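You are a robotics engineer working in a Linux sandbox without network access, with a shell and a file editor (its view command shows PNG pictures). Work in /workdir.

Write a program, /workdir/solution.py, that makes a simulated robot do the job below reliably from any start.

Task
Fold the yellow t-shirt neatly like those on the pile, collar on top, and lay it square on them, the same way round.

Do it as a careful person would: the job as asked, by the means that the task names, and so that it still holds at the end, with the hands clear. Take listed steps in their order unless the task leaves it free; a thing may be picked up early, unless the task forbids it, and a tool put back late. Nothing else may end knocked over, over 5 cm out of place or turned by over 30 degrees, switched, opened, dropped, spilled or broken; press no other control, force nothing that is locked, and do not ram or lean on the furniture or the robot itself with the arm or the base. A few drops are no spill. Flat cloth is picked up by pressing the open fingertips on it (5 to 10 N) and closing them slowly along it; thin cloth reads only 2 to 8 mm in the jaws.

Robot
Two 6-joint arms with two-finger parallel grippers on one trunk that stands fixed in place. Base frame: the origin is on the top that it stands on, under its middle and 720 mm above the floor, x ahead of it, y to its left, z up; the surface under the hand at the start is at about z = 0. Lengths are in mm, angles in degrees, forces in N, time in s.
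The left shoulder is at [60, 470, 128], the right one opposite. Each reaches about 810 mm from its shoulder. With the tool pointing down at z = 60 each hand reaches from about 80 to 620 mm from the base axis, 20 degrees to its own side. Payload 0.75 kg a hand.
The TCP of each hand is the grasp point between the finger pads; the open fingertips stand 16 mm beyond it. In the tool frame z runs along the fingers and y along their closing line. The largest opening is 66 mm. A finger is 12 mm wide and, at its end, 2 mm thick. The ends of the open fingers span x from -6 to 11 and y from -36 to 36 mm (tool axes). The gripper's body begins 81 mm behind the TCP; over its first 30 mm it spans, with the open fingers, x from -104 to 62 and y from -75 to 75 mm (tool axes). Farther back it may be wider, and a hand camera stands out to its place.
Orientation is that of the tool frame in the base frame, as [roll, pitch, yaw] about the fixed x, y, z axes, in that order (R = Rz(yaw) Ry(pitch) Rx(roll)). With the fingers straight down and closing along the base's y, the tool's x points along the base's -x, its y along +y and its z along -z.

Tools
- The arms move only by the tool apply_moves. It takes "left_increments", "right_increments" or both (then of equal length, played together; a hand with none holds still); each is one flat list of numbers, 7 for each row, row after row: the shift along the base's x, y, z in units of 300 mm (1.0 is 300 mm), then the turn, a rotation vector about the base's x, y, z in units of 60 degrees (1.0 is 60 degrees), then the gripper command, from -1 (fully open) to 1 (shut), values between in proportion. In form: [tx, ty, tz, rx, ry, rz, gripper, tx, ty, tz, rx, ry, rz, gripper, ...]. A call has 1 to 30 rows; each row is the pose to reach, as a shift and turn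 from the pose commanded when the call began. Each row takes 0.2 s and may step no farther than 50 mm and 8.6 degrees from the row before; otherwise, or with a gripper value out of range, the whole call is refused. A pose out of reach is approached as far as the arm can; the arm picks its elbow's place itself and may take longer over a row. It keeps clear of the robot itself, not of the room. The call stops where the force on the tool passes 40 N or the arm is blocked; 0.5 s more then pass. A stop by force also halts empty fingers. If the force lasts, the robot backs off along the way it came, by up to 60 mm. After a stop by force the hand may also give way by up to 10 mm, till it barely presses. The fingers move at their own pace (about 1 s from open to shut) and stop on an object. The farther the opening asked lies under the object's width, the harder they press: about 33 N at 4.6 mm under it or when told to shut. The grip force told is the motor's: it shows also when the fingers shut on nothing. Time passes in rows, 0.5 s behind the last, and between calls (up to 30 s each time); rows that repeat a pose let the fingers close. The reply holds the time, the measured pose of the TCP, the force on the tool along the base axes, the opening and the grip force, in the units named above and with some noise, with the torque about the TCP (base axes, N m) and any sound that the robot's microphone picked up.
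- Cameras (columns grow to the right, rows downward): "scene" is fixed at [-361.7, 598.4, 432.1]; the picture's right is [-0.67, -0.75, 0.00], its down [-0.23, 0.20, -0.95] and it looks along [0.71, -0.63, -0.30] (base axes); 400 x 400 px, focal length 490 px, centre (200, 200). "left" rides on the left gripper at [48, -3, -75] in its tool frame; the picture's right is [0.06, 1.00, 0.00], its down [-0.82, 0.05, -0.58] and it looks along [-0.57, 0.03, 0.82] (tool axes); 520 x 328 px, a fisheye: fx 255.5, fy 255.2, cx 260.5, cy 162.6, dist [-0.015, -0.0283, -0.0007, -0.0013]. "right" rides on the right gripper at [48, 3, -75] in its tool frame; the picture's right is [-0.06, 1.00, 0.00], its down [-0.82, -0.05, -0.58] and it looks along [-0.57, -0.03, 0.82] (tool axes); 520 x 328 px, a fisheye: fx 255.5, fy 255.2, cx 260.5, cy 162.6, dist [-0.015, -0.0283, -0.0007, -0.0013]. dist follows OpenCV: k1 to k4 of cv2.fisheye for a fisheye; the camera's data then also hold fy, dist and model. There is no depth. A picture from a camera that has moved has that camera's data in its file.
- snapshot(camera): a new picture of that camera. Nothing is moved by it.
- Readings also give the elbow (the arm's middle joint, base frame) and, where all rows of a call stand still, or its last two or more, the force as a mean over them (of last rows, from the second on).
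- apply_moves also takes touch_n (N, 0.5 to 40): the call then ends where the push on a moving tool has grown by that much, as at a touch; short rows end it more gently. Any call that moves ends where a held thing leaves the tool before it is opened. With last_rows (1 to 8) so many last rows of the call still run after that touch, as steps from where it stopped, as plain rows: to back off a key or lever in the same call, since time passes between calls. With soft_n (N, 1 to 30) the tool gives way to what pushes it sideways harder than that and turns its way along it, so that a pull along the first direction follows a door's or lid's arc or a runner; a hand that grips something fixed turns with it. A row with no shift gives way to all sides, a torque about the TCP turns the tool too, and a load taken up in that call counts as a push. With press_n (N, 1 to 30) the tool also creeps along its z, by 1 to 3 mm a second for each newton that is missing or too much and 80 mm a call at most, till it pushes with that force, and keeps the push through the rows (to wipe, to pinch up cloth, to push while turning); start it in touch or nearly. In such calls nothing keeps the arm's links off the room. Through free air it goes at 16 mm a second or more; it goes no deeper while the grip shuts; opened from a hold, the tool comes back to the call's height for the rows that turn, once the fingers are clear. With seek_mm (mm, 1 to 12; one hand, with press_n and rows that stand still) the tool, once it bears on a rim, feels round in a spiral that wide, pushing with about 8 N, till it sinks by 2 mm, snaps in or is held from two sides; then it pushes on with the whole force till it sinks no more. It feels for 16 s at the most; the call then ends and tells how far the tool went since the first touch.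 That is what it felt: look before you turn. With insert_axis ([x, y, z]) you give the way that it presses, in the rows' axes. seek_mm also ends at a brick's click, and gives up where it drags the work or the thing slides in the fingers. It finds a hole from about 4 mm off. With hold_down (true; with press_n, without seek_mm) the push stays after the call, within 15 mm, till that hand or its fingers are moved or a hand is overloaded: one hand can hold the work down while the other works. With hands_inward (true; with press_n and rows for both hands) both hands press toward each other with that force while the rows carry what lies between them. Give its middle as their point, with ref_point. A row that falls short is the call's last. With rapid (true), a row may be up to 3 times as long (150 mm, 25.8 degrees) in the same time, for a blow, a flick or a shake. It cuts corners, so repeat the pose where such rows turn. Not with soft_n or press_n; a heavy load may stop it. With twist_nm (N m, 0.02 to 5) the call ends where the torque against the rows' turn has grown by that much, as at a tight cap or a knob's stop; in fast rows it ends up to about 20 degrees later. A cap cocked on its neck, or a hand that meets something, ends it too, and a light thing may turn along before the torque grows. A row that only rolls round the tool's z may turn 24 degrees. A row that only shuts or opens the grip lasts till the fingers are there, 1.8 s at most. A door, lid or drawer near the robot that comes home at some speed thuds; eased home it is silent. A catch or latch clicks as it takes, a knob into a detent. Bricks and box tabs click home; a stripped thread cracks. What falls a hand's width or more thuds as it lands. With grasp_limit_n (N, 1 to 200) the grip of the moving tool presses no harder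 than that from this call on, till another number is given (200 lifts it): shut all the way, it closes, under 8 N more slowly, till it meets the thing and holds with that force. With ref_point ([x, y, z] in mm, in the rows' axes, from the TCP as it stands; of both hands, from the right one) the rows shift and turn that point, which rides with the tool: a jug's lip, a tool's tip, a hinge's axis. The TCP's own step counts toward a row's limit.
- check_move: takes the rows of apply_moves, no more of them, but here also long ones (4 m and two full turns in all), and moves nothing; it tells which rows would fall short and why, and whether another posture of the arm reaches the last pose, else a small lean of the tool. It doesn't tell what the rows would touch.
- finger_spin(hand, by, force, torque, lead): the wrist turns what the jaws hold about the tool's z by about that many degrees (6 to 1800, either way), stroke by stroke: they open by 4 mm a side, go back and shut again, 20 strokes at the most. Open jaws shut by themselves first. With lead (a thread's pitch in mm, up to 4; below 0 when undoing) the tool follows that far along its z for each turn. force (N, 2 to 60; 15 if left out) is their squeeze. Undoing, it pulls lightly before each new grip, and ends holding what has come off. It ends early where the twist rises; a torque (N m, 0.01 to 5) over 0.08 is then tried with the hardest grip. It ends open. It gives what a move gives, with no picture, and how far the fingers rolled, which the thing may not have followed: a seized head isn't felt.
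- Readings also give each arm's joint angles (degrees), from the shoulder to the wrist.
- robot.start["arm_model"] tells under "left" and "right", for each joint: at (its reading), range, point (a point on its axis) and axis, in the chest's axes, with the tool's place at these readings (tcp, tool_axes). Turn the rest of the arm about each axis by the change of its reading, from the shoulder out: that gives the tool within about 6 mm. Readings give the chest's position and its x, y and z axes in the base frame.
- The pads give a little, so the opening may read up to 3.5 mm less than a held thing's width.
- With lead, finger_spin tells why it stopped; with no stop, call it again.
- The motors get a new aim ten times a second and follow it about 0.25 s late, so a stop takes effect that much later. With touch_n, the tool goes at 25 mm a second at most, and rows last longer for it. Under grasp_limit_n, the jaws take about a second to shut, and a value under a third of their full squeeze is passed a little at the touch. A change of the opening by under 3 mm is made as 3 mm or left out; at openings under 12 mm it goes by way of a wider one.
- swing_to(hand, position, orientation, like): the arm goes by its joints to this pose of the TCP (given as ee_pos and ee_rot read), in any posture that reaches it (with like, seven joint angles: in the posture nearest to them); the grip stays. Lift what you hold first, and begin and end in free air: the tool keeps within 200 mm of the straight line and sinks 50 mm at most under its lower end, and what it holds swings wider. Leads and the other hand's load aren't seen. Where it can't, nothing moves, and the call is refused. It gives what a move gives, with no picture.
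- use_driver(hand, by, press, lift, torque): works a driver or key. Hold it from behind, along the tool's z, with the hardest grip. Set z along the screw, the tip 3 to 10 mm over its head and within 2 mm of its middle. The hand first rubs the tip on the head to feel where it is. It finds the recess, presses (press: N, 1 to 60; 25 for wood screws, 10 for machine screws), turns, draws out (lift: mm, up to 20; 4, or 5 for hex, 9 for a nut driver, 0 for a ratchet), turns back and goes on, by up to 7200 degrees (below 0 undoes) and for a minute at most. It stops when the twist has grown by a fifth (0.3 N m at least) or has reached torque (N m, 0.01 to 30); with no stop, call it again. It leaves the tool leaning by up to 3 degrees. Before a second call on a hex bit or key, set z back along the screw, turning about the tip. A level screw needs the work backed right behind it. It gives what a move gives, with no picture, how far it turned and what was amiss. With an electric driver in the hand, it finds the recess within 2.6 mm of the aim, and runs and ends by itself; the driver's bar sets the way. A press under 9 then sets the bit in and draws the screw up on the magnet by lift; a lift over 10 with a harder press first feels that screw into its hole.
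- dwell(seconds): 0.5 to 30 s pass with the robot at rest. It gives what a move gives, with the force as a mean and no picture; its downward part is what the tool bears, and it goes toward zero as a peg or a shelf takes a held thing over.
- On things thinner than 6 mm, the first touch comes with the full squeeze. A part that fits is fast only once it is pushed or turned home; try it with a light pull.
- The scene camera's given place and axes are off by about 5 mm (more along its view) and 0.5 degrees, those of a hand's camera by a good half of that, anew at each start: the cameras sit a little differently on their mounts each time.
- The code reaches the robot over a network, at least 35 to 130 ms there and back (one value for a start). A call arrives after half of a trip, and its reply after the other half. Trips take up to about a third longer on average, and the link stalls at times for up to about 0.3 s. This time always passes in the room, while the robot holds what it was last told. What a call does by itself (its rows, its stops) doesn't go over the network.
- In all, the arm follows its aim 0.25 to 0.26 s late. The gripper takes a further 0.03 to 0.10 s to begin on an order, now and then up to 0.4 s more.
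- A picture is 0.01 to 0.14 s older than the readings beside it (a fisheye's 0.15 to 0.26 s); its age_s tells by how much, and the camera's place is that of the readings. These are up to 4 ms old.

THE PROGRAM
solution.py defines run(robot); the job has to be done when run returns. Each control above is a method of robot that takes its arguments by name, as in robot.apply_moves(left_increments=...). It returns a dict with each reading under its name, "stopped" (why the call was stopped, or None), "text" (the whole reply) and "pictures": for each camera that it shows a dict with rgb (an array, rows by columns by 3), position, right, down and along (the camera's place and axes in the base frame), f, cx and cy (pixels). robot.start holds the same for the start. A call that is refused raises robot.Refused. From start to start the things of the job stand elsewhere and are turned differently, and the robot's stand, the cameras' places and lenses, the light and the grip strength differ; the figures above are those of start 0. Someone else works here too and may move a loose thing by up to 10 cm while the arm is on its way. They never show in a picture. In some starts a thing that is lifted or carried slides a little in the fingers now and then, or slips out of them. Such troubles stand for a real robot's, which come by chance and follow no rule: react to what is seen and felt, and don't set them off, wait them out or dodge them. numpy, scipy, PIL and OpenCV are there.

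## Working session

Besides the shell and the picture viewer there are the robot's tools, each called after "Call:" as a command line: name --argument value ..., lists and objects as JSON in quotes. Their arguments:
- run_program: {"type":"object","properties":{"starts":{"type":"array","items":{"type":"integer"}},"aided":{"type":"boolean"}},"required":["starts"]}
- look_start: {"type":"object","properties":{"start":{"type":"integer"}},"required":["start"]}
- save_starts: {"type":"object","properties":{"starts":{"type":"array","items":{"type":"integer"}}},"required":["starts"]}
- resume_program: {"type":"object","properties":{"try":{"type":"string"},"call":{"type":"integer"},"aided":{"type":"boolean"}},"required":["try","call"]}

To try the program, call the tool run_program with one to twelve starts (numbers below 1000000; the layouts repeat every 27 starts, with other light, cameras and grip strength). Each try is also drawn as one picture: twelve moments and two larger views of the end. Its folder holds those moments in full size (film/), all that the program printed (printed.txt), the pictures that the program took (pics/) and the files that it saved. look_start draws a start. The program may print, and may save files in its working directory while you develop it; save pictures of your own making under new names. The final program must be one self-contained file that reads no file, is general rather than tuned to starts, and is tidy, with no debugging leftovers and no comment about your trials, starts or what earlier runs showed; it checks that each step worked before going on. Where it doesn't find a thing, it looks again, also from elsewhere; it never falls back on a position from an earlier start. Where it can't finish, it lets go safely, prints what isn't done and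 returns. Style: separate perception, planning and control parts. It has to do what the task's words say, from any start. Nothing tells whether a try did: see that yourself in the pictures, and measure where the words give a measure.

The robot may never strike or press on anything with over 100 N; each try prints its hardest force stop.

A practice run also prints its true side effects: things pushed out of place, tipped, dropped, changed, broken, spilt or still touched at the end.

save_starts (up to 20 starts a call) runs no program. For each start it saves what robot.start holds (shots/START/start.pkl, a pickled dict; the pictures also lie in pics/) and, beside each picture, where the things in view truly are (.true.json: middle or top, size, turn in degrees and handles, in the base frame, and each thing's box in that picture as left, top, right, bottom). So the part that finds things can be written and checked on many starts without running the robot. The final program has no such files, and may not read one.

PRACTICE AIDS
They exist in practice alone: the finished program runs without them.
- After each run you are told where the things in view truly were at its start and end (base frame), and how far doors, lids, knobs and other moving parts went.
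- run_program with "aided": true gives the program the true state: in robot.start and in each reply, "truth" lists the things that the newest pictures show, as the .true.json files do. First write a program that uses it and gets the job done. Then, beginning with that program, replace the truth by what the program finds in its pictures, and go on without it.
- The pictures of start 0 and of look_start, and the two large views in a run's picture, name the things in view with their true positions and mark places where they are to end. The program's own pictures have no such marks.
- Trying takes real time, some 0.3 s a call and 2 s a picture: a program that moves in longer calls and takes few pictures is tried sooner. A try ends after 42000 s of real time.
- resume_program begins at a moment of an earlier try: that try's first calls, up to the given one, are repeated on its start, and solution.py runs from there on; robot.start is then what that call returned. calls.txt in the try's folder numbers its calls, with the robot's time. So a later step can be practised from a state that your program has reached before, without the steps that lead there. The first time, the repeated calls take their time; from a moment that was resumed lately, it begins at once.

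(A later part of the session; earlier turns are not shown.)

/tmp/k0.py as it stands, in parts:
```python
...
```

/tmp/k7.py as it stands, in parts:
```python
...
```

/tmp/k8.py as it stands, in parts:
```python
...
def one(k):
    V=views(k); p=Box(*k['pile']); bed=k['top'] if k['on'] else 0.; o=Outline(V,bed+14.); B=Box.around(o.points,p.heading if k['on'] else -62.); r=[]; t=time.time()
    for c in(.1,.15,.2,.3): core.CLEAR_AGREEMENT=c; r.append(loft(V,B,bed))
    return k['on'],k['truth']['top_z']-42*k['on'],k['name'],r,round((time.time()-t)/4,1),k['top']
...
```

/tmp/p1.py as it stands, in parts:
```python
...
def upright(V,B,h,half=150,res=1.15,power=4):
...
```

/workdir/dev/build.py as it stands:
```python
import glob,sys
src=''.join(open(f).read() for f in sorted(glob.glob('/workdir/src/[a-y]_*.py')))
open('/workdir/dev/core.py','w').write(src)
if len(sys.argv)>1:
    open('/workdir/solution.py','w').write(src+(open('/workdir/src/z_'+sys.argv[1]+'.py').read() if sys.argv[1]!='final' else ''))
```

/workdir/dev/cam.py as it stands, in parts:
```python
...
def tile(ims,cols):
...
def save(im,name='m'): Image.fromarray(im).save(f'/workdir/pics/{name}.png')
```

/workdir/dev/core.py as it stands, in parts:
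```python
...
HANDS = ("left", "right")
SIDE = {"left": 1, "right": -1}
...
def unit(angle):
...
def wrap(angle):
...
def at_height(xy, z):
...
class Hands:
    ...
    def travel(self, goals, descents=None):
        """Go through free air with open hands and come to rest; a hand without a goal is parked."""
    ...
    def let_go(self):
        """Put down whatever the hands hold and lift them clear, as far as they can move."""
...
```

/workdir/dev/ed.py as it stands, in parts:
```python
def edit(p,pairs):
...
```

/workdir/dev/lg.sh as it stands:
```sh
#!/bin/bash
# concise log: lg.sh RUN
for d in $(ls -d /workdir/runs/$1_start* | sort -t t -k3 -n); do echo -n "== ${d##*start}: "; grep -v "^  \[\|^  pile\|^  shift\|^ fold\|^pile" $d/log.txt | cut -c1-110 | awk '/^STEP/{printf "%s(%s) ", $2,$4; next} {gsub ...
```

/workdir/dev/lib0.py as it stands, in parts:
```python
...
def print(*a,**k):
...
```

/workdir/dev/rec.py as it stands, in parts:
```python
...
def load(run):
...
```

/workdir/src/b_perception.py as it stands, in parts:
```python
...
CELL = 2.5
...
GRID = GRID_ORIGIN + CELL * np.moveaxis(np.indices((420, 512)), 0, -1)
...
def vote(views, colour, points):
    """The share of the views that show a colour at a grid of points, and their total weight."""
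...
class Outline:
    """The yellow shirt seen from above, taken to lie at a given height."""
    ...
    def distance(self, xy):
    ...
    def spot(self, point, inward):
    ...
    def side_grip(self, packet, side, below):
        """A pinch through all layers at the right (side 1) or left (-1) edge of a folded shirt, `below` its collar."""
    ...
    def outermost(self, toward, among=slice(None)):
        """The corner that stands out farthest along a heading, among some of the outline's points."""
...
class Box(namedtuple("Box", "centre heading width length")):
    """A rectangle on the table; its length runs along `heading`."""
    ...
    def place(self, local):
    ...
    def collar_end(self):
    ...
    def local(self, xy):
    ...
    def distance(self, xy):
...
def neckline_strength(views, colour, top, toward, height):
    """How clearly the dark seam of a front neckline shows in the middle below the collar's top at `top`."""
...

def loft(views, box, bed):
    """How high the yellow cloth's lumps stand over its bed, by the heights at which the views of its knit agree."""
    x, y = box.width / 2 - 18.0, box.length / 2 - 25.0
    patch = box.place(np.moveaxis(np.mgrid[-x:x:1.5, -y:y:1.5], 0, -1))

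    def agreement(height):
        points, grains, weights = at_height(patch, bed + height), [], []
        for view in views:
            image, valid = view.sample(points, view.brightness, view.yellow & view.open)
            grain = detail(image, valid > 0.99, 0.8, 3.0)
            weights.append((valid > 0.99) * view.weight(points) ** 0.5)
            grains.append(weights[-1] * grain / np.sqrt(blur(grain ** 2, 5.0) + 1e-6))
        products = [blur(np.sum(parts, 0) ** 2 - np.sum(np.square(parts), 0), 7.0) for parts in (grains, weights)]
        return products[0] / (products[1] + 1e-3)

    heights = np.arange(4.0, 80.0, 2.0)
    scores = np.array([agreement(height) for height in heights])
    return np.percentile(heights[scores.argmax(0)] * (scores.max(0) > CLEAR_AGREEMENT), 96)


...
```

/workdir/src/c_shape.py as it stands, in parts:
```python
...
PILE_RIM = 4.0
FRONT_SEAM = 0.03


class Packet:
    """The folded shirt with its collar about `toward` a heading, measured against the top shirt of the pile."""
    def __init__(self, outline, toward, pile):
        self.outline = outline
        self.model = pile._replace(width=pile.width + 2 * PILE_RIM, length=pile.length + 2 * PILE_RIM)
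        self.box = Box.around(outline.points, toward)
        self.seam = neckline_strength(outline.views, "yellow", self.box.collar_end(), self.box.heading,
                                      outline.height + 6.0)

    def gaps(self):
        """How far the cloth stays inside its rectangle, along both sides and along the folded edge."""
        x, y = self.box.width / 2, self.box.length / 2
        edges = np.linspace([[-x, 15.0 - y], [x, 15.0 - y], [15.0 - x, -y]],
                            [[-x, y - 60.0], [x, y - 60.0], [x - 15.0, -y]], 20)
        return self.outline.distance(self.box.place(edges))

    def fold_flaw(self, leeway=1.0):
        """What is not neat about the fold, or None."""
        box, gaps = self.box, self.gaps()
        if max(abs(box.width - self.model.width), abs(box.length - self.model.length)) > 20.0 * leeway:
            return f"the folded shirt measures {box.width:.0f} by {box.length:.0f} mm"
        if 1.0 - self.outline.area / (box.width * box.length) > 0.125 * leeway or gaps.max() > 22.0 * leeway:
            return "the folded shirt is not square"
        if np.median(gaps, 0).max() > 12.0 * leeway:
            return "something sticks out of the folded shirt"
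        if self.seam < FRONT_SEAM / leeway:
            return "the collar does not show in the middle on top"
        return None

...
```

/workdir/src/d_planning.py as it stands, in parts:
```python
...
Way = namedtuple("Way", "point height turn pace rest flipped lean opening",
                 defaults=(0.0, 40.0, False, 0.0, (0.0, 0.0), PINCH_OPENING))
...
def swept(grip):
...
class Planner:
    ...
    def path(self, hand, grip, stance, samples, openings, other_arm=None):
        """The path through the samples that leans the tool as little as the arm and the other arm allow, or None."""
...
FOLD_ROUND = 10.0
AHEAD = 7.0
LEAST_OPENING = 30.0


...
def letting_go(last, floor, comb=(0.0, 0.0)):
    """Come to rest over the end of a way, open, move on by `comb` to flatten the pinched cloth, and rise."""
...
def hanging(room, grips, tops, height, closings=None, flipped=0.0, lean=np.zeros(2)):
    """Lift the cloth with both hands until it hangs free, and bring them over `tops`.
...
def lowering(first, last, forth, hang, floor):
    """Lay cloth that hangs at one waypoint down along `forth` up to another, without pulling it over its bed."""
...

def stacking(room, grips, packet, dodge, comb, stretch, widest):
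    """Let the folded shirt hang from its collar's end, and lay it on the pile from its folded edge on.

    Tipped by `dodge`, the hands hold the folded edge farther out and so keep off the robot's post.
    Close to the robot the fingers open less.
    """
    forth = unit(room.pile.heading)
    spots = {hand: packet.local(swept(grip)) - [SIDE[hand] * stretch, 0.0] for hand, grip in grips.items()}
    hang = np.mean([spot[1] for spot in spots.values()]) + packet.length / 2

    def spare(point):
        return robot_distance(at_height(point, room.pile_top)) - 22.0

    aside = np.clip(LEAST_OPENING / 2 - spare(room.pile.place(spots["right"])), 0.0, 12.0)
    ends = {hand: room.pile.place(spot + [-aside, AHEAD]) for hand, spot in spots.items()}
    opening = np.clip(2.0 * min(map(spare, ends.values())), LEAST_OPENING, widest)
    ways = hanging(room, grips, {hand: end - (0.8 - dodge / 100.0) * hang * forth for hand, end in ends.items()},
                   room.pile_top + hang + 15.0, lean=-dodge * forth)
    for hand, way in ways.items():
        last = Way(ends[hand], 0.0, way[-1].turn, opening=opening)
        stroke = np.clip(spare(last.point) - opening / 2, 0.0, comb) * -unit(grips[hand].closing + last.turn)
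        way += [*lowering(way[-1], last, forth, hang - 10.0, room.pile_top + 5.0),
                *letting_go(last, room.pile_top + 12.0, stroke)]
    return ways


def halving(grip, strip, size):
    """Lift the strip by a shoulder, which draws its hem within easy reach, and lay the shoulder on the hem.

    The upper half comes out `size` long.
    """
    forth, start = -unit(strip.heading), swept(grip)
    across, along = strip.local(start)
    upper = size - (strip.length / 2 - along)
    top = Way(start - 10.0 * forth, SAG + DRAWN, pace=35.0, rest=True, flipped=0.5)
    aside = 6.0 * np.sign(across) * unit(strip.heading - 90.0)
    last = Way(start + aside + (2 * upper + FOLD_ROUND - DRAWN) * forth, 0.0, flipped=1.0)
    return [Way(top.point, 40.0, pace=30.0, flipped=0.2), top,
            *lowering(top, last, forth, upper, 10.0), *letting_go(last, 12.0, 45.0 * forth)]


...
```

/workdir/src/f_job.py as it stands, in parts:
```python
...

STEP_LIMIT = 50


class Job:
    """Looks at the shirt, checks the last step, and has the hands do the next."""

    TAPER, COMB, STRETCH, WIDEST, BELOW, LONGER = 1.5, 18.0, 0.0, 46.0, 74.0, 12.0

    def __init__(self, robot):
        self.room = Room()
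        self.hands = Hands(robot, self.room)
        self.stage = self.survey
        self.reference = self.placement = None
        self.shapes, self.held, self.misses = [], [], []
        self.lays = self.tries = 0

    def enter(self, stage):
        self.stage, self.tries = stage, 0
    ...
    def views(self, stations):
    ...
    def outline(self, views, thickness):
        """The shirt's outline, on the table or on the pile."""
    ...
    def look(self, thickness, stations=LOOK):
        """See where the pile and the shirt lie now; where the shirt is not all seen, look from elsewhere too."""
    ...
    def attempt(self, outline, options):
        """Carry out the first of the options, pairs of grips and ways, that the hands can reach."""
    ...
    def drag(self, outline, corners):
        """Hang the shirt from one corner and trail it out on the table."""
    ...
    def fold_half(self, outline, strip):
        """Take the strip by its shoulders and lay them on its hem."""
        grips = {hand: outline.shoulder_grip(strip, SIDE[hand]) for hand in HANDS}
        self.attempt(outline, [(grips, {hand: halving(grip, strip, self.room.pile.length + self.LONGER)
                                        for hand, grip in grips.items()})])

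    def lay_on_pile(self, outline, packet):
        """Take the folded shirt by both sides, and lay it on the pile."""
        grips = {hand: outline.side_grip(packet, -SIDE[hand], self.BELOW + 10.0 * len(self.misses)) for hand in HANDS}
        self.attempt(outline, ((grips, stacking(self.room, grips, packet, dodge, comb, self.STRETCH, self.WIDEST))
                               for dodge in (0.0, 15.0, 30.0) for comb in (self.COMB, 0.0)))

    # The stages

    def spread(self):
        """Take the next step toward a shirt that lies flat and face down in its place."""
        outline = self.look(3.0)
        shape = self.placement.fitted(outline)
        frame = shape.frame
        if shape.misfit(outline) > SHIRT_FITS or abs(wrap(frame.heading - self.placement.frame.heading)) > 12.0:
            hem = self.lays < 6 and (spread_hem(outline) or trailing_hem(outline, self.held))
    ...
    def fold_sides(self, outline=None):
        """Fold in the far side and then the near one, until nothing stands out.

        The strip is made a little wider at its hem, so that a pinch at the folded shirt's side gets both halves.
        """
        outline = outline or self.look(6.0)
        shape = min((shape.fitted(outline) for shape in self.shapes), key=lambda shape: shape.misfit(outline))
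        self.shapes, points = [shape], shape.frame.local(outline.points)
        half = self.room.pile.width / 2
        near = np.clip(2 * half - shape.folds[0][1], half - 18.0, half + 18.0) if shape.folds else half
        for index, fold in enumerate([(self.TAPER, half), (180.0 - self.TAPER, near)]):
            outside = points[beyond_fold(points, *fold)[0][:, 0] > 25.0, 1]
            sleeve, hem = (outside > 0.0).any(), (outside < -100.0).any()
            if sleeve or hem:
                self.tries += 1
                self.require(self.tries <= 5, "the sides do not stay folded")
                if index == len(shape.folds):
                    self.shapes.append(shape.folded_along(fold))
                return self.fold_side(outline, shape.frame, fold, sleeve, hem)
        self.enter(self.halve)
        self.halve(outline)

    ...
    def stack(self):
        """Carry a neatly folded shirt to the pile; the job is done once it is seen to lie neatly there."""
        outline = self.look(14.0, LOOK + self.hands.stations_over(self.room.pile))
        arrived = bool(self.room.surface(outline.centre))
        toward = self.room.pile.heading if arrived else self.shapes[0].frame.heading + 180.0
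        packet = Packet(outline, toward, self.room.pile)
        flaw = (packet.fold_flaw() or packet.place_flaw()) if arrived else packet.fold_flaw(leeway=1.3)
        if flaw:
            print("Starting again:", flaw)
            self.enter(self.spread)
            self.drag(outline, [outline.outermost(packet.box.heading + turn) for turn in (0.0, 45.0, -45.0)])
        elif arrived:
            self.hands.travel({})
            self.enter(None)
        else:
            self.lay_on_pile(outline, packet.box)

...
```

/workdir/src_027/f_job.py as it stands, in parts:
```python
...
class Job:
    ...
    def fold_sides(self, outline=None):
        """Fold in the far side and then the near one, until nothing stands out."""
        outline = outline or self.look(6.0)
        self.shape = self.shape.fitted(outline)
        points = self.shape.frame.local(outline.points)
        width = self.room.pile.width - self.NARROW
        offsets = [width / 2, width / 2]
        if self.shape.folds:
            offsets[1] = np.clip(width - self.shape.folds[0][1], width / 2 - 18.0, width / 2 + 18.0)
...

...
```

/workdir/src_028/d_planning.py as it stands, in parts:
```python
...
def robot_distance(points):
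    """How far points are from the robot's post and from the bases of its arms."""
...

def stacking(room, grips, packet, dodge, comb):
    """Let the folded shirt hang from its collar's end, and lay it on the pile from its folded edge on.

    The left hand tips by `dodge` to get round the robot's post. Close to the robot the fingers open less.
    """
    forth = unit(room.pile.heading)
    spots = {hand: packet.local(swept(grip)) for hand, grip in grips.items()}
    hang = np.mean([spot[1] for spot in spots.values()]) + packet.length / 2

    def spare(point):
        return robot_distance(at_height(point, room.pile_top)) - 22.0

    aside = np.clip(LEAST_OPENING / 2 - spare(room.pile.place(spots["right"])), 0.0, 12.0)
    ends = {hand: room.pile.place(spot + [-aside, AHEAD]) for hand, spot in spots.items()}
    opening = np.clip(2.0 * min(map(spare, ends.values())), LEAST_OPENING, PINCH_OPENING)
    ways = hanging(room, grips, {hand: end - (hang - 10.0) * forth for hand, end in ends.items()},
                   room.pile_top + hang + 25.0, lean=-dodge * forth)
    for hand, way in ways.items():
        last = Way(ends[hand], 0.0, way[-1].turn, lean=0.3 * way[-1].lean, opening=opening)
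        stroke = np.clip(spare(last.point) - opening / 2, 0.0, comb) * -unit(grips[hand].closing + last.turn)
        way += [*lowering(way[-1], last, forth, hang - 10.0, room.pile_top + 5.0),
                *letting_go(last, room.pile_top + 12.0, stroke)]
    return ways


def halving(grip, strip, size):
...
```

```bash
cd /workdir; sh dev/lg.sh 028 | cut -c1-900; cat dev/ed.py
```

```text
== 28: |VARIANT 1 25.0 60.0 1.4 18.0| drag(54) lay_by_ends(87) lay_by_hem(122) fold_side(155) fold_side(185) fold_half(216) | strip [375.7 65.3 114.8 185.3 440.3]| | packet [369.6 55.3 291.5] 209x230 f0.90 g6/17 s4.0 None| lay_on_pile(255) |ON PILE [ 4.3 7.1 -7.8] 203x230 f0.86 g6/18 s3.9 the folded shirt is not square| |Starting again: the folded shirt is not square| |VARIANT 1 0.0 52.0 2.1 8.0| drag(295) lay_by_ends(333) lay_by_ends(355) lay_by_ends(390) drag(424) lay_by_ends(457) lay_by_ends(491) lay_by_ends(525) drag(559) lay_by_ends(592) |CUT| 
== 29: |VARIANT 2 0.0 60.0 2.1 8.0| drag(54) lay_by_ends(75) lay_by_hem(98) lay_by_hem(133) drag(167) lay_by_ends(201) lay_by_ends(223) lay_by_hem(246) fold_side(280) fold_side(310) fold_half(341) | strip [384.2 45.6 115.7 186.7 439.9]| | packet [408.3 35. 289.7] 195x219 f0.92 g4/8 s3.5 None| lay_on_pile(382) |ON PILE [-13.1 1.9 0.7] 194x215 f0.89 g3/16 s5.8 None| |PLACE OK| |Starting again: forced| |VARIANT 2 25.0 52.0 1.4 18.0| drag(423) |Setback: the fingers caught no cloth| drag(457) drag(491) lay_by_ends(524) lay_by_ends(546) lay_by_ends(569) |CUT| 
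== 31: |VARIANT 4 25.0 52.0 2.1 18.0| drag(54) lay_by_ends(87) lay_by_hem(109) fold_side(143) fold_side(173) fold_half(204) | strip [386.7 62.9 110.7 198.6 436.4]| | packet [384.5 54.9 285.6] 207x223 f0.89 g3/12 s2.5 None| lay_on_pile(243) |ON PILE [2.7 3.2 8.2] 206x219 f0.88 g2/11 s4.6 None| |PLACE the shirt does not lie square on the pile| |Starting again: the shirt does not lie square on the pile| |VARIANT 4 0.0 60.0 1.4 8.0| drag(295) lay_by_ends(316) lay_by_ends(339) lay_by_ends(362) lay_by_hem(385) fold_side(420) fold_side(450) fold_half(481) | strip [379.3 72.2 120. 186. 437.2]| | packet [385.8 70.3 296.4] 188x223 f0.90 g5/11 s3.0 None| lay_on_pile(520) |ON PILE [-8.5 4.1 3.9] 190x215 f0.87 g3/22 s19.4 the folded shirt is not square| |Starting again: the folded shirt is not square| |VARIANT 4 25.0 52.0 2.1 18.0| drag(559) |CUT| 
== 35: |VARIANT 8 0.0 60.0 1.4 18.0| drag(54) lay_by_ends(87) lay_by_hem(109) fold_side(144) fold_side(174) fold_half(205) | strip [377.1 81.2 115.7 190.8 434.8]| | packet [390.4 72. 287.7] 203x222 f0.86 g16/19 s4.0 something sticks out of the folded shirt| |Starting again: something sticks out of the folded shirt| |VARIANT 8 25.0 52.0 2.1 8.0| drag(246) lay_by_ends(278) lay_by_ends(300) lay_by_ends(323) lay_by_hem(346) fold_side(381) fold_side(411) fold_half(442) | strip [386.2 79.1 114.9 192.7 434.4]| | packet [387.9 73.5 292.9] 192x214 f0.93 g2/4 s1.3 the collar does not show in the middle on top| |Starting again: the collar does not show in the middle on top| |VARIANT 8 0.0 60.0 1.4 18.0| drag(484) lay_by_ends(516) lay_by_ends(538) |CUT| 
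== 37: |VARIANT 10 0.0 52.0 2.1 8.0| drag(42) lay_by_ends(76) lay_by_ends(98) lay_by_ends(133) lay_by_hem(155) drag(155) lay_by_ends(188) lay_by_ends(210) lay_by_ends(245) lay_by_hem(279) drag(313) lay_by_ends(334) lay_by_ends(357) lay_by_ends(392) lay_by_hem(414) drag(414) lay_by_ends(447) lay_by_hem(481) drag(514) |CUT| 
== 38: |VARIANT 11 0.0 52.0 1.4 18.0| drag(54) drag(87) lay_by_ends(120) lay_by_hem(142) drag(177) lay_by_ends(211) lay_by_hem(233) fold_side(267) fold_side(297) fold_half(328) | strip [378.6 70.7 120. 175.6 437.1]| | packet [383. 53. 294.3] 188x220 f0.91 g4/9 s4.3 None| lay_on_pile(369) |ON PILE [-3.1 5.3 0.4] 184x216 f0.87 g7/15 s3.4 the folded shirt is not square| |Starting again: the folded shirt is not square| |VARIANT 11 25.0 60.0 2.1 8.0| drag(408) lay_by_ends(442) lay_by_ends(464) lay_by_ends(487) drag(510) lay_by_ends(543) |CUT| 
== 40: |VARIANT 13 25.0 52.0 1.4 8.0| drag(54) lay_by_ends(87) lay_by_hem(109) fold_side(143) fold_side(173) fold_half(204) | strip [375.2 61. 116.4 185.2 436.9]| | packet [388.9 57. 292.4] 208x227 f0.92 g3/7 s4.8 None| lay_on_pile(246) |ON PILE [1. 9.4 1.2] 213x226 f0.89 g3/15 s5.4 the folded shirt measures 213 by 226 mm| |Starting again: the folded shirt measures 213 by 226 mm| |VARIANT 13 0.0 60.0 2.1 18.0| drag(285) lay_by_ends(319) lay_by_ends(341) lay_by_ends(365) lay_by_hem(388) fold_side(422) fold_side(452) fold_half(483) | strip [378. 66.3 115.7 188.5 438. ]| | packet [378.8 58. 289.7] 196x225 f0.91 g4/15 s5.0 None| lay_on_pile(523) |ON PILE [-2.9 5.1 5.9] 192x226 f0.89 g5/17 s6.1 None| |PLACE OK| |DONE| 
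== 41: |VARIANT 14 25.0 60.0 1.4 8.0| drag(54) lay_by_ends(75) lay_by_hem(99) fold_side(133) fold_side(163) fold_half(194) | strip [274. -26.5 87. 182. 434.9]| | packet [270.7 -55.6 256.2] 200x225 f0.89 g4/10 s3.5 None| lay_on_pile(234) |ON PILE [-28.6 18.6 -14.5] 228x207 f0.71 g15/52 s5.6 the folded shirt measures 228 by 207 mm| |Starting again: the folded shirt measures 228 by 207 mm| |VARIANT 14 0.0 52.0 2.1 18.0| drag(287) |Setback: the shirt is no longer where it was seen| drag(313) lay_by_ends(335) lay_by_ends(371) lay_by_ends(393) drag(429) lay_by_ends(450) lay_by_ends(474) lay_by_ends(497) drag(520) lay_by_ends(542) |CUT| 
== 42: |VARIANT 15 25.0 60.0 2.1 8.0| drag(54) lay_by_ends(87) lay_by_hem(109) fold_side(143) fold_side(173) fold_half(204) | strip [377.7 65.4 124. 196.5 429.6]| | packet [387.7 54.1 302.2] 204x227 f0.90 g3/10 s4.1 None| lay_on_pile(243) |ON PILE [-5.6 5.3 1.5] 195x229 f0.89 g2/12 s3.4 None| |PLACE OK| |Starting again: forced| |VARIANT 15 0.0 52.0 1.4 18.0| drag(283) |Setback: the fingers caught no cloth| drag(313) drag(347) drag(380) drag(413) lay_by_ends(446) lay_by_ends(468) lay_by_ends(491) drag(514) |Setback: the fingers caught no cloth| drag(530) lay_by_ends(563) lay_by_ends(585) |CUT| 
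== 43: |VARIANT 16 0.0 60.0 2.1 18.0| drag(42) lay_by_ends(75) lay_by_hem(97) fold_side(131) fold_side(161) fold_half(191) | strip [375.2 72.4 115.6 188.3 433.8]| | packet [378.8 59.6 290.3] 185x210 f0.92 g4/6 s4.1 None| lay_on_pile(232) |ON PILE [-3.4 4.4 -3.2] 185x210 f0.90 g2/12 s2.9 the collar does not show in the middle on top| |Starting again: the collar does not show in the middle on top| |VARIANT 16 25.0 52.0 1.4 8.0| drag(271) lay_by_ends(293) lay_by_ends(317) lay_by_ends(340) lay_by_hem(364) fold_side(399) fold_side(429) fold_half(460) | strip [375.5 70. 115.5 179.6 439.5]| | packet [382. 61.6 290.9] 183x220 f0.95 g0/3 s5.2 None| lay_on_pile(500) |ON PILE [-5.5 4.3 3.3] 185x220 f0.88 g5/15 s20.6 None| |PLACE OK| |DONE| 
== 48: |VARIANT 21 25.0 52.0 2.1 18.0| drag(54) lay_by_ends(75) lay_by_hem(98) fold_side(133) fold_side(163) fold_half(194) | strip [374.2 40.5 106.7 185. 436.3]| | packet [377.8 28. 282.1] 203x228 f0.90 g3/12 s2.8 None| lay_on_pile(234) |ON PILE [ 1.5 -10.2 -30.4] 258x261 f0.71 g26/80 s0.8 the folded shirt measures 258 by 261 mm| |Starting again: the folded shirt measures 258 by 261 mm| |VARIANT 21 0.0 60.0 1.4 8.0| drag(286) lay_by_ends(309) lay_by_ends(332) lay_by_ends(355) lay_by_hem(378) fold_side(412) fold_side(442) fold_half(472) | strip [366.1 47.8 112.4 189. 432.4]| | packet [380. 40.1 286.6] 199x219 f0.93 g3/10 s4.4 None| lay_on_pile(513) |ON PILE [17.3 1.6 -3.3] 248x219 f0.75 g41/47 s-0.0 the folded shirt measures 248 by 219 mm| |Starting again: the folded shirt measures 248 by 219 mm| |VARIANT 21 25.0 52.0 2.1 18.0| drag(566) |CUT| 
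== 49: |VARIANT 22 0.0 52.0 1.4 8.0| drag(54) lay_by_ends(75) lay_by_hem(100) fold_side(136) fold_side(166) fold_half(197) | strip [375.4 79. 115.4 188.9 428.3]| | packet [381.3 72.5 296.4] 190x227 f0.94 g1/6 s4.1 None| lay_on_pile(239) |ON PILE [-32.7 -22.4 -39.3] 230x305 f0.68 g31/81 s0.0 the folded shirt measures 230 by 305 mm| |Starting again: the folded shirt measures 230 by 305 mm| |VARIANT 22 25.0 60.0 2.1 18.0| drag(290) lay_by_ends(313) lay_by_ends(336) lay_by_ends(359) drag(384) lay_by_ends(406) lay_by_ends(430) lay_by_ends(454) drag(478) lay_by_ends(501) |CUT| 
def edit(p,pairs):
    p='/workdir/src/'+p; s=open(p).read()
    for a,b in pairs:
        if isinstance(a,tuple):
            i=s.index(a[0]); j=s.index(a[1],i) if a[1] else len(s); s=s[:i]+b+s[j:]
        else:
            assert a in s,a; s=s.replace(a,b)
    open(p,'w').write(s)
```

```bash
cd /workdir; python3 dev/build.py; python3 /tmp/k0.py 26 27 28 | cut -c1-600; python3 /tmp/k7.py
```

```text
53 ['26/0', '26/1P', '26/2', '26/2P', '26/4', '26/6', '26/6P', '26/9', '26/11P', '26/16', '26/16', '26/18', '26/18P', '26/24', '26/26', '26/26', '27/7', '27/7P', '27/9', '27/9P', '27/12', '27/12P', '27/19', '27/19P', '28/28', '28/28P', '28/29', '28/29P', '28/31', '28/31P', '28/31', '28/31P', '28/35', '28/35', '28/38', '28/38P', '28/40', '28/40P', '28/40', '28/40P', '28/41', '28/41P', '28/42', '28/42P', '28/43', '28/43P', '28/43', '28/43P', '28/48', '28/48P', '28/48', '28/48P', '28/49']
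26/1P   14 208x229 h -2 c[15. 45.] off50 f0.752 g15/33 s0.5 the folded shirt measures 208 by 229 mm the shirt does not lie square on the pile
26/2P   14 215x195 h -5 c[  5. -11.] off37 f0.868 g3/13 s3.6 the folded shirt measures 215 by 195 mm the shirt does not lie square on the pile
26/6P   14 197x206 h -4 c[ -1. -13.] off31 f0.871 g13/19 s4.3 the folded shirt measures 197 by 206 mm the shirt does not lie square on the pile
26/11P  14 198x235 h  5 c[ 2. 78.] off90 f0.821 g5/25 s2.4 the folded shirt is not square the shirt does not lie square on the pile
26/18P  14 229x213 h  9 c[-15.   1.] off51 f0.807 g7/35 s3.9 the folded shirt measures 229 by 213 mm the shirt does not lie square on the pile
27/7P   22 220x216 h -1 c[5. 8.] off23 f0.875 g4/21 s4.1 the folded shirt measures 220 by 216 mm the shirt does not lie square on the pile
27/9P   14 199x218 h -3 c[3. 7.] off16 f0.898 g5/13 s4.3 None None
27/12P  14 197x217 h -0 c[ 2. 10.] off15 f0.926 g3/7 s4.6 None None
27/19P  14 190x213 h  6 c[0. 3.] off18 f0.842 g9/23 s2.6 the folded shirt is not square None
28/28P  10 203x230 h -8 c[4. 7.] off26 f0.862 g6/18 s3.9 the folded shirt is not square the shirt does not lie square on the pile
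28/29P  10 194x215 h  1 c[-13.   2.] off17 f0.889 g3/16 s5.8 None None
28/31P  18 206x219 h  8 c[3. 3.] off27 f0.884 g2/11 s4.6 None the shirt does not lie square on the pile
28/31P  10 190x215 h  4 c[-8.  4.] off17 f0.868 g3/22 s19.4 the folded shirt is not square None
28/38P  10 184x216 h  0 c[-3.  5.] off12 f0.874 g7/15 s3.4 the folded shirt is not square None
28/40P  10 213x226 h  1 c[1. 9.] off16 f0.892 g3/15 s5.4 the folded shirt measures 213 by 226 mm None
28/40P  10 192x226 h  6 c[-3.  5.] off17 f0.893 g5/17 s6.1 None None
28/41P  18 226x206 h-14 c[-28.  18.] off67 f0.709 g16/50 s4.0 the folded shirt measures 226 by 206 mm the shirt does not lie square on the pile
28/42P  10 195x229 h  1 c[-6.  5.] off12 f0.893 g2/12 s3.4 None None
28/43P  10 185x210 h -3 c[-3.  4.] off18 f0.900 g2/12 s2.9 the collar does not show in the middle on top None
28/43P  10 185x220 h  3 c[-6.  4.] off14 f0.879 g5/15 s20.6 None None
28/48P  18 240x238 h 13 c[-5. 12.] off55 f0.800 g9/34 s4.2 the folded shirt measures 240 by 238 mm the shirt does not lie square on the pile
28/48P  18 211x218 h -3 c[-1.  3.] off19 f0.869 g8/15 s3.5 the folded shirt measures 211 by 218 mm None
```

View /workdir/pics/a.png

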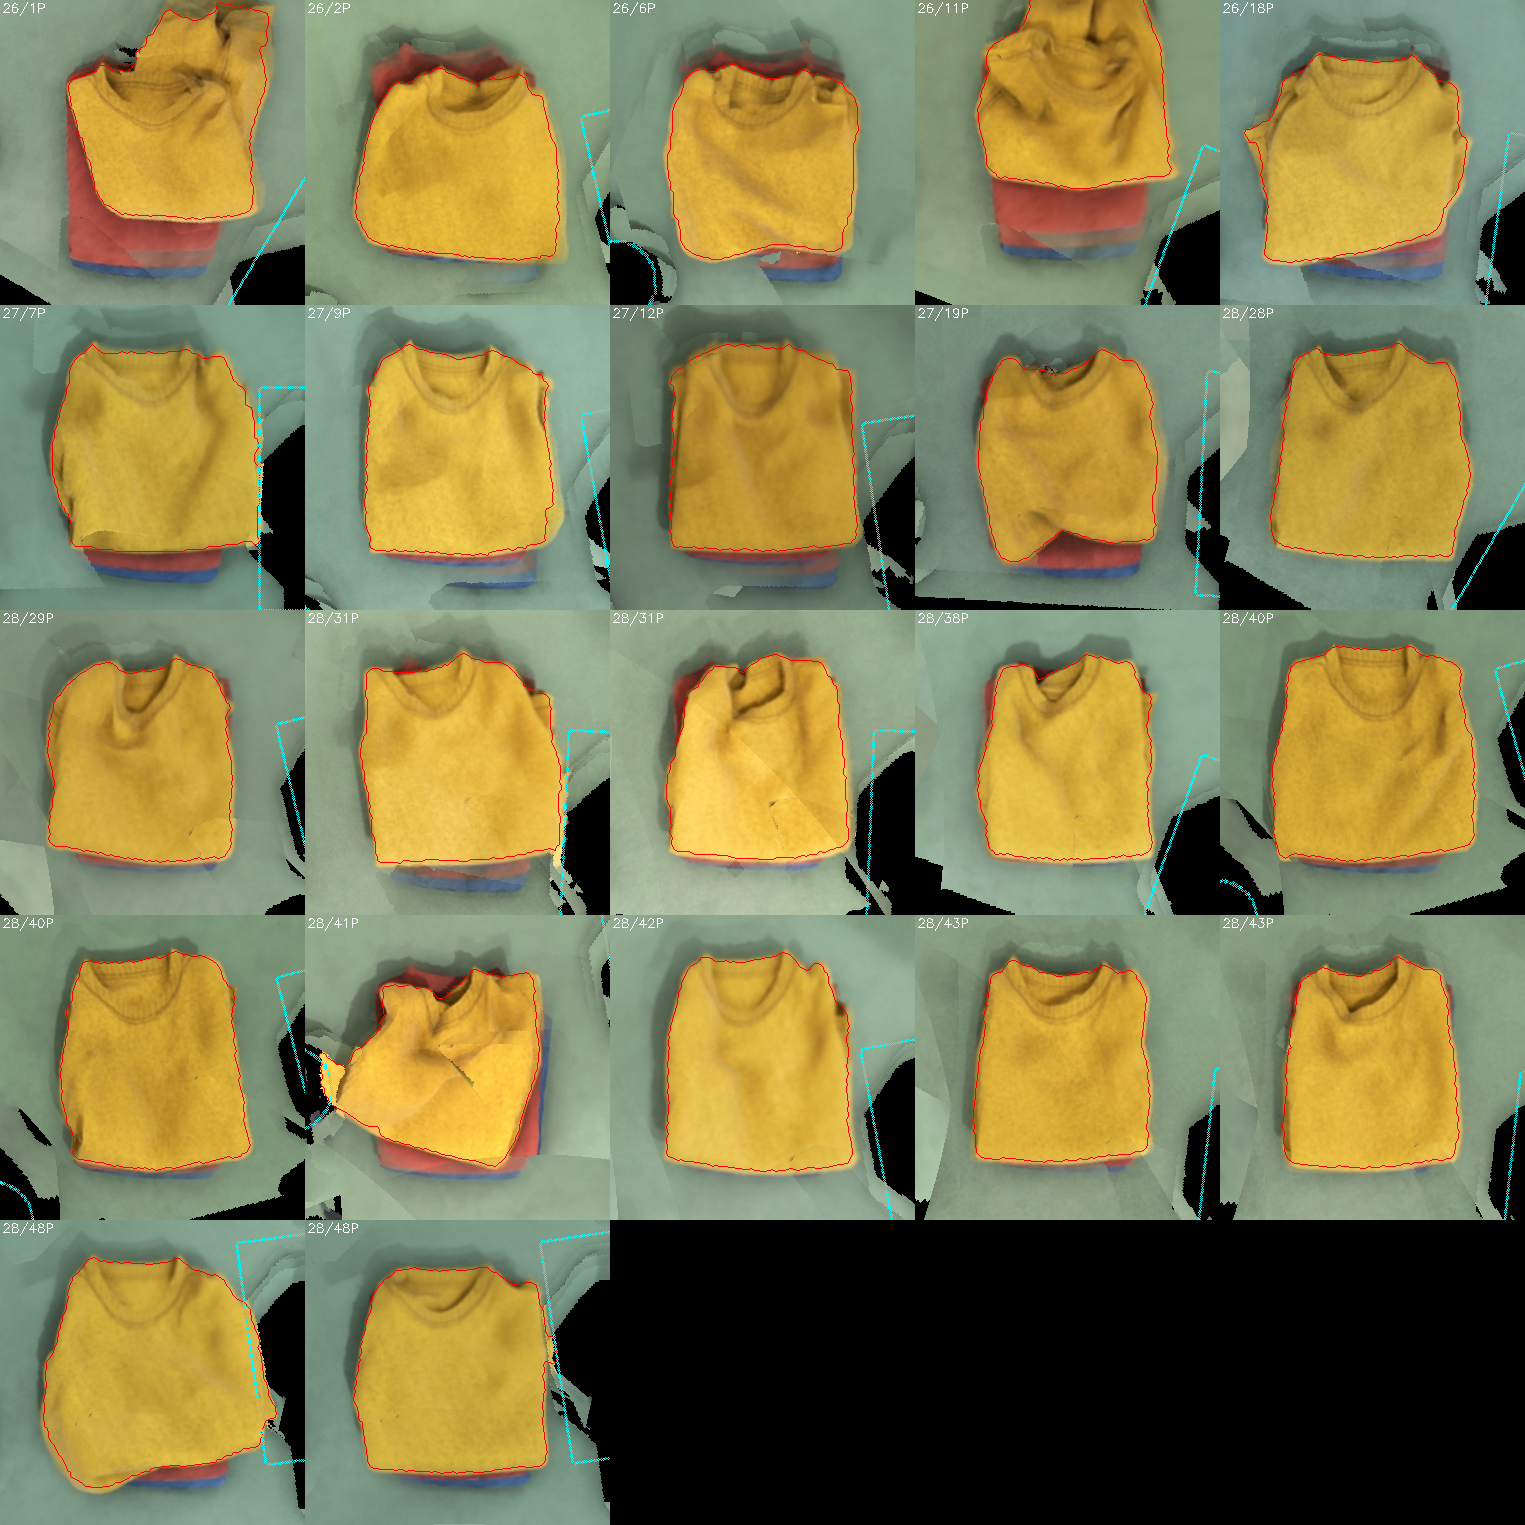

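```bash
cd /workdir; time python3 /tmp/k8.py | awk '{print $1,$2,$3,$4,$5,$6,$7}' | paste - - | column -t; cat /tmp/q1.py
```

```text
import sys,pickle; sys.path.insert(0,'/workdir/dev')
from rv import *
first=True
for r in runs(int(sys.argv[1])):
    K=looks(r); s=r.split('start')[1]
    for i,k in enumerate(K):
        if k['before']=='lay_on_pile' and K[i-1]['before']!='lay_on_pile':
            t=k['truth']
            if first: print(t); first=False
            p=Box(*k['pile'])
            print(s,i,t.get('size'),t['top_z'],p.local(np.array(t['neck'][:2])).round(),p.local(np.array(t['own_corners'])[:,:2]).round().tolist(),p.local(np.array(t['corners'])[:,:2]).round().tolist())bash: column: command not found

real	1m53.203s
user	3m38.750s
sys	0m1.629s
```

```bash
cd /workdir; sed -i 's/for c in(.1,.15,.2,.3)/for c in(.2,)/' /tmp/k8.py; python3 /tmp/k8.py | awk '{printf "%s:%s/%s ",$1,$2,$3}'; echo; python3 /tmp/q1.py 28 | cut -c1-700; python3 -c "
import json;print([t for t in json.load(open('/workdir/shots/0/pics/000_scene.true.json'))] )" 2>&1 | cut -c1-1800
```

```text
28/35:37.0/[56.] 28/40:38.0/[34.] 28/41:38.0/[36.] 26/16:39.0/[38.] 27/19:39.0/[38.] 26/18:40.0/[38.] 26/26:40.0/[38.] 27/12:40.0/[38.] 28/38:40.0/[38.] 28/48:40.0/[38.] 28/28:41.0/[38.] 28/31:41.0/[38.] 28/35:41.0/[38.] 28/43:41.0/[36.] 28/43:41.0/[40.] 26/0:42.0/[38.] 27/9:43.0/[42.] 26/24:44.0/[42.] 26/9:44.0/[42.] 26/26:45.0/[38.] 28/42:46.0/[42.] 28/29:47.0/[44.] 28/49:47.0/[46.] 26/2:50.0/[40.] 28/31:50.0/[46.] 26/4:52.0/[42.] 26/6:52.0/[50.] 26/16:59.0/[48.] 28/48:59.0/[48.] 27/7:62.0/[48.] 28/40:65.0/[52.] 27/12P:39.0/[42.] 28/48P:41.0/[38.] 27/9P:42.0/[42.] 26/18P:43.0/[46.] 28/31P:43.0/[42.] 26/2P:45.0/[48.] 26/11P:46.0/[46.] 28/40P:46.0/[66.] 28/43P:46.0/[46.] 28/28P:47.0/[76.] 28/43P:47.0/[48.]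 27/7P:50.0/[68.] 28/42P:50.0/[48.] 26/1P:51.0/[44.] 28/29P:51.0/[52.] 28/48P:52.0/[50.] 28/38P:53.0/[54.] 28/31P:55.0/[54.] 28/40P:61.0/[54.] 26/6P:63.0/[62.] 27/19P:63.0/[78.] 28/41P:74.0/[64.] 
{'name': 'yellow t-shirt', 'centre': [112.0, -201.0, 58.0], 'corners': [[248.0, -223.0, 58.0], [170.0, -79.0, 49.0], [-8.0, -157.0, 58.0], [74.0, -325.0, 63.0]], 'top_z': 89.0, 'own_corners': [[145.0, -132.0, 45.0], [202.0, -211.0, 49.0], [119.0, -230.0, 51.0], [78.0, -199.0, 51.0]], 'lies_open': 0.28, 'neck': [210.0, -133.0, 43.0]}
28 7 None 89.0 [ -9. 116.] [[-43.0, 60.0], [54.0, 69.0], [28.0, -12.0], [-19.0, -32.0]] [[87.0, 103.0], [-76.0, 108.0], [-99.0, -85.0], [88.0, -99.0]]
29 12 None 93.0 [-15.  96.] [[-74.0, 76.0], [47.0, 48.0], [39.0, 32.0], [-50.0, 1.0]] [[-87.0, 85.0], [-111.0, -85.0], [75.0, -100.0], [58.0, 97.0]]
31 7 None 85.0 [-35.  92.] [[-66.0, 74.0], [76.0, 63.0], [31.0, -9.0], [11.0, -39.0]] [[106.0, 65.0], [-94.0, 91.0], [-83.0, -113.0], [106.0, -95.0]]
31 16 None 97.0 [-12.  91.] [[-46.0, 40.0], [49.0, 71.0], [14.0, 14.0], [-54.0, -28.0]] [[63.0, 105.0], [-48.0, 95.0], [-94.0, -95.0], [87.0, -89.0]]
38 11 None 95.0 [-27.  91.] [[-40.0, 57.0], [31.0, 79.0], [74.0, 19.0], [-62.0, -33.0]] [[64.0, 106.0], [-75.0, 102.0], [-85.0, -97.0], [82.0, -97.0]]
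40 7 None 88.0 [  5. 119.] [[-38.0, 67.0], [35.0, 58.0], [90.0, 13.0], [6.0, 12.0]] [[-81.0, 99.0], [-93.0, -102.0], [106.0, -93.0], [91.0, 103.0]]
40 16 None 103.0 [-18. 110.] [[-39.0, 53.0], [57.0, 73.0], [8.0, -21.0], [-15.0, -48.0]] [[-70.0, 112.0], [-82.0, -101.0], [104.0, -93.0], [72.0, 107.0]]
41 7 None 116.0 [-16.  66.] [[-31.0, 53.0], [58.0, 61.0], [18.0, 0.0], [-70.0, 10.0]] [[-71.0, 90.0], [-129.0, -34.0], [44.0, -107.0], [80.0, 97.0]]
42 7 None 92.0 [-24. 117.] [[-55.0, 67.0], [62.0, 58.0], [30.0, 21.0], [-58.0, -3.0]] [[-66.0, 120.0], [-107.0, -93.0], [93.0, -99.0], [62.0, 109.0]]
43 7 None 88.0 [-3. 96.] [[-61.0, 46.0], [45.0, 77.0], [-6.0, 7.0], [56.0, 5.0]] [[72.0, 98.0], [-78.0, 96.0], [-94.0, -96.0], [82.0, -92.0]]
43 16 None 89.0 [-6. 95.] [[-41.0, 55.0], [41.0, 59.0], [-1.0, -7.0], [-2.0, -61.0]] [[75.0, 95.0], [-68.0, 93.0], [-85.0, -101.0], [89.0, -100.0]]
48 7 None 94.0 [-17. 115.] [[26.0, 3.0], [51.0, 53.0], [20.0, -13.0], [-49.0, -69.0]] [[-81.0, 104.0], [-96.0, -118.0], [105.0, -89.0], [69.0, 103.0]]
48 16 None 83.0 [-17. 108.] [[-48.0, 76.0], [62.0, 46.0], [8.0, 30.0], [1.0, -59.0]] [[-80.0, 96.0], [-94.0, -105.0], [92.0, -102.0], [80.0, 91.0]]
49 7 None 87.0 [-14. 107.] [[-180.0, -57.0], [-101.0, 51.0], [30.0, -32.0], [-73.0, -58.0]] [[38.0, 116.0], [-215.0, -75.0], [-138.0, -155.0], [118.0, -48.0]]
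['time_s', 'things']
```

```bash
cd /workdir; cp -r src src_031; cat > /tmp/e1.py <<'EOF'
import sys; sys.path.insert(0,'/workdir/dev')
from ed import edit
edit('d_planning.py',[
 ('''AHEAD = 7.0
LEAST_OPENING = 30.0
''','''AHEAD = 7.0
RELEASE_OPENING, COMB = 30.0, 24.0
'''),
 (('def stacking(','def halving('),'''def stacking(room, grips, packet, dodge, comb):
    """Let the folded shirt hang from its collar's end, and lay it on the pile from its folded edge on.

    Tipped by `dodge`, the hands hold the folded edge farther out and so keep off the robot's post.
    """
    forth = unit(room.pile.heading)
    spots = {hand: packet.local(swept(grip)) for hand, grip in grips.items()}
    hang = np.mean([spot[1] for spot in spots.values()]) + packet.length / 2

    def spare(point):
        return robot_distance(at_height(point, room.pile_top)) - 22.0 - RELEASE_OPENING / 2

    aside = np.clip(spare(room.pile.place(spots["right"])), -12.0, 0.0)
    ends = {hand: room.pile.place(spot + [aside, AHEAD]) for hand, spot in spots.items()}
    ways = hanging(room, grips, {hand: end - (0.8 - dodge / 100.0) * hang * forth for hand, end in ends.items()},
                   room.pile_top + hang + 15.0, lean=-dodge * forth)
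    for hand, way in ways.items():
        last = Way(ends[hand], 0.0, way[-1].turn, opening=RELEASE_OPENING)
        stroke = np.clip(spare(last.point), 0.0, comb) * -unit(grips[hand].closing + last.turn)
        way += [*lowering(way[-1], last, forth, hang - 10.0, room.pile_top + 5.0),
                *letting_go(last, room.pile_top + 12.0, stroke)]
    return ways


''')])
edit('c_shape.py',[
 ('''FRONT_SEAM = 0.03
''','''FRONT_SEAM = 0.03
HIGHEST_LOFT = 47.0
'''),
 (('        self.seam = neckline_strength','    def gaps('),'\n'),
 (('    def fold_flaw(',None),'''    def fold_flaw(self, leeway):
        """What is not neat about the fold, or None."""
        box, gaps = self.box, self.gaps()
        if max(abs(box.width - self.model.width), abs(box.length - self.model.length)) > 20.0 * leeway:
            return f"the folded shirt measures {box.width:.0f} by {box.length:.0f} mm"
        if 1.0 - self.outline.area / (box.width * box.length) > 0.128 * leeway or gaps.max() > 20.0 * leeway:
            return "the folded shirt is not square"
        if np.median(gaps, 0).max() > 11.0 * leeway:
            return "something sticks out of the folded shirt"
        seam = neckline_strength(self.outline.views, "yellow", box.collar_end(), box.heading, self.outline.height + 6.0)
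        if seam < 0.8 * FRONT_SEAM / leeway:
            return "the collar does not show in the middle on top"
        return None

    def loft_flaw(self, leeway):
        """What shows that it is not smooth as it lies on the table, or None."""
        return "the folded shirt is lumpy" if loft(self.outline.views, self.box) > HIGHEST_LOFT * leeway else None

    def place_flaw(self, leeway):
        """What is wrong with how it lies on the pile, or None."""
        points, half = self.model.local(self.outline.points), np.array(self.model[2:]) / 2
        if np.abs([points.min(0) + half, points.max(0) - half]).max() > 19.0 * leeway:
            return "the shirt's edges do not lie over those of the pile"
        if abs(wrap(self.box.heading - self.model.heading)) > 8.0 * leeway:
            return "the shirt does not lie square on the pile"
        share, weight = vote(self.outline.views, "coloured", at_height(GRID, self.outline.height - 20.0))
        if (self.box.distance(GRID[(share > 0.8) & (weight > 0.05)]) > 25.0).sum() * CELL ** 2 > 500:
            return "the pile stands out under the shirt"
        return None
''')])
edit('b_perception.py',[
 ('def loft(views, box, bed):','def loft(views, box):'),
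 ("stand over its bed, by","stand over the table, by"),
 ('at_height(patch, bed + height), [], []','at_height(patch, height), [], []')])
edit('f_job.py',[
 ('STEP_LIMIT = 50\n','''STEP_LIMIT, ROUND_STEPS = 44, 8
# The strip is made a little wider at its hem, so that a pinch at the folded shirt's side gets both halves.
TAPER = 1.5
# The half with the collar is made this much longer than the pile, and is carried this far below the collar.
OVERLAP, BELOW_COLLAR = 12.0, 73.0
'''),
 ('''    TAPER, COMB, STRETCH, WIDEST, BELOW, LONGER = 1.5, 18.0, 0.0, 46.0, 74.0, 12.0

''',''),
 ('self.LONGER','OVERLAP'),('self.TAPER','TAPER'),
 ('        self.lays = self.tries = 0\n','''        self.lays = self.tries = 0
        self.steps_left, self.leeway, self.flaw = STEP_LIMIT, 1.0, None
'''),
 ('''        """Fold in the far side and then the near one, until nothing stands out.

        The strip is made a little wider at its hem, so that a pinch at the folded shirt's side gets both halves.
        """''','''        """Fold in the far side and then the near one, until nothing stands out."""'''),
 (('        grips = {hand: outline.side_grip','    # The stages'),'''        grips = {hand: outline.side_grip(packet, -SIDE[hand], BELOW_COLLAR + 10.0 * len(self.misses)) for hand in HANDS}
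        self.attempt(outline, ((grips, stacking(self.room, grips, packet, dodge, comb))
                               for dodge in (0.0, 15.0, 30.0) for comb in (COMB, 0.0)))

'''),
 (('        flaw = (packet.fold_flaw()',None),'''        self.flaw = packet.fold_flaw(self.leeway) or (packet.place_flaw if arrived else packet.loft_flaw)(self.leeway)
        if self.flaw and self.steps_left > ROUND_STEPS:
            print("Starting again:", self.flaw)
            self.leeway = min(self.leeway + 0.08, 1.24)
            self.enter(self.spread)
            self.drag(outline, [outline.outermost(packet.box.heading + turn) for turn in (0.0, 45.0, -45.0)])
        elif arrived:
            self.hands.travel({})
            self.enter(None)
        else:
            self.lay_on_pile(outline, packet.box)

    def step(self):
        """Run the present stage. After a setback the hands let go, so that the next step starts with a new look."""
        self.steps_left -= 1
        try:
            return self.stage()
        except (Setback, self.hands.robot.Refused) as trouble:
            print("Setback:", trouble)
            if isinstance(trouble, Unreachable):
                self.enter(self.spread)
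        self.hands.let_go()


def run(robot):
    job = Job(robot)
    while job.stage and job.steps_left:
        job.step()
    if job.stage:
        print("Not done: the yellow t-shirt has not been folded and laid on the pile.")
    elif job.flaw:
        print("Not done: the yellow t-shirt is on the pile, but", job.flaw + ".")
    else:
        print("The yellow t-shirt lies neatly folded on the pile.")
''')])
EOF
python3 /tmp/e1.py; python3 dev/build.py; awk 'length>120{print FILENAME": "FNR": "length}' src/[a-f]_*.py
cat > /tmp/k7.py <<'EOF'
import sys,pickle,time; sys.path.insert(0,'/workdir/dev'); sys.path.insert(0,'/tmp')
from rv import *
from p1 import upright
K=pickle.load(open('/tmp/packets.pkl','rb')); ims=[]
for k in K:
    if k['on']!=(sys.argv[1]=='P'): continue
    V=views(k); p=Box(*k['pile']); z=k['top']*k['on']+14.; o=Outline(V,z); P=Packet(o,p.heading if k['on'] else -62.,p); b=P.box; g=P.gaps(); m=P.model
    pts=m.local(o.points); h=np.array(m[2:])/2; e=np.r_[pts.min(0)+h,pts.max(0)-h]
    s=neckline_strength(V,'yellow',b.collar_end(),b.heading,z+6)
    print(k['name'].ljust(7),f'{b.width:.0f}x{b.length:.0f} f{o.area/b.width/b.length:.3f} g{np.median(g,0).max():.0f}/{g.max():.0f} s{100*s:.1f}',f'h{wrap(b.heading-p.heading):.0f} e{e.round()}' if k['on'] else '',(P.fold_flaw(1.) or (P.place_flaw(1.) if k['on'] else P.loft_flaw(1.)) or 'OK')[-24:])
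    im,px=upright(V,p if k['on'] else b,z,half=160,res=1.05); cv2.polylines(im,[np.array([px(l) for l in (p if k['on'] else b).local(o.points)])],True,(255,0,0)); cv2.putText(im,k['name'],(2,12),0,.42,(255,255,255)); 
    ims.append(im)
save(tile(ims,5),'a')
EOF
python3 /tmp/k7.py P
```

```text
src/f_job.py: 114: 121
26/1P   208x229 f0.752 g15/33 s0.5 h-2 e[ 5. 43. 28. 44.] t measures 208 by 229 mm
26/2P   215x195 f0.868 g3/13 s3.6 h-5 e[-13.   0.  13. -25.] t measures 215 by 195 mm
26/6P   197x206 f0.871 g13/19 s4.3 h-4 e[ -5.   1.   6. -21.] t measures 197 by 206 mm
26/11P  198x235 f0.821 g5/25 s2.4 h5 e[-1. 75. 15. 80.] lded shirt is not square
26/18P  229x213 f0.807 g7/35 s3.9 h9 e[-40.  -2.   5. -11.] t measures 229 by 213 mm
27/7P   220x216 f0.875 g4/21 s4.1 h-1 e[-11.  16.  20.   3.] t measures 220 by 216 mm
27/9P   199x218 f0.898 g5/13 s4.3 h-3 e[-4. 11.  7.  6.] OK
27/12P  197x217 f0.926 g3/7 s4.6 h-0 e[-3. 14.  6.  5.] OK
27/19P  190x213 f0.842 g9/23 s2.6 h6 e[-0.  2.  1.  1.] lded shirt is not square
28/28P  203x230 f0.862 g6/18 s3.9 h-8 e[-13.   9.   9.   5.] lded shirt is not square
28/29P  194x215 f0.889 g3/16 s5.8 h1 e[-15.   8. -10.  -4.] OK
28/31P  206x219 f0.884 g2/11 s4.6 h8 e[-8.  7. 16.  1.] t lie square on the pile
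28/31P  190x215 f0.868 g3/22 s19.4 h4 e[-7. 11. -3. -0.] lded shirt is not square
28/38P  184x216 f0.874 g7/15 s3.4 h0 e[-1. 11. -4. -0.] OK
28/40P  213x226 f0.892 g3/15 s5.4 h1 e[-11.   9.  15.   9.] t measures 213 by 226 mm
28/40P  192x226 f0.893 g5/17 s6.1 h6 e[-3.  5.  9.  9.] OK
28/41P  226x206 f0.709 g16/50 s4.0 h-14 e[-51.  10.  -8. -11.] t measures 226 by 206 mm
28/42P  195x229 f0.893 g2/12 s3.4 h1 e[-6.  4. -0.  7.] OK
28/43P  185x210 f0.900 g2/12 s2.9 h-3 e[-6. 14. -6. -1.] OK
28/43P  185x220 f0.879 g5/15 s20.6 h3 e[-1.  8. -2.  3.] OK
28/48P  240x238 f0.800 g9/34 s4.2 h13 e[-21.  -7.  36.   7.] t measures 240 by 238 mm
28/48P  211x218 f0.869 g8/15 s3.5 h-3 e[-15.   8.  11.  -4.] t measures 211 by 218 mm
```

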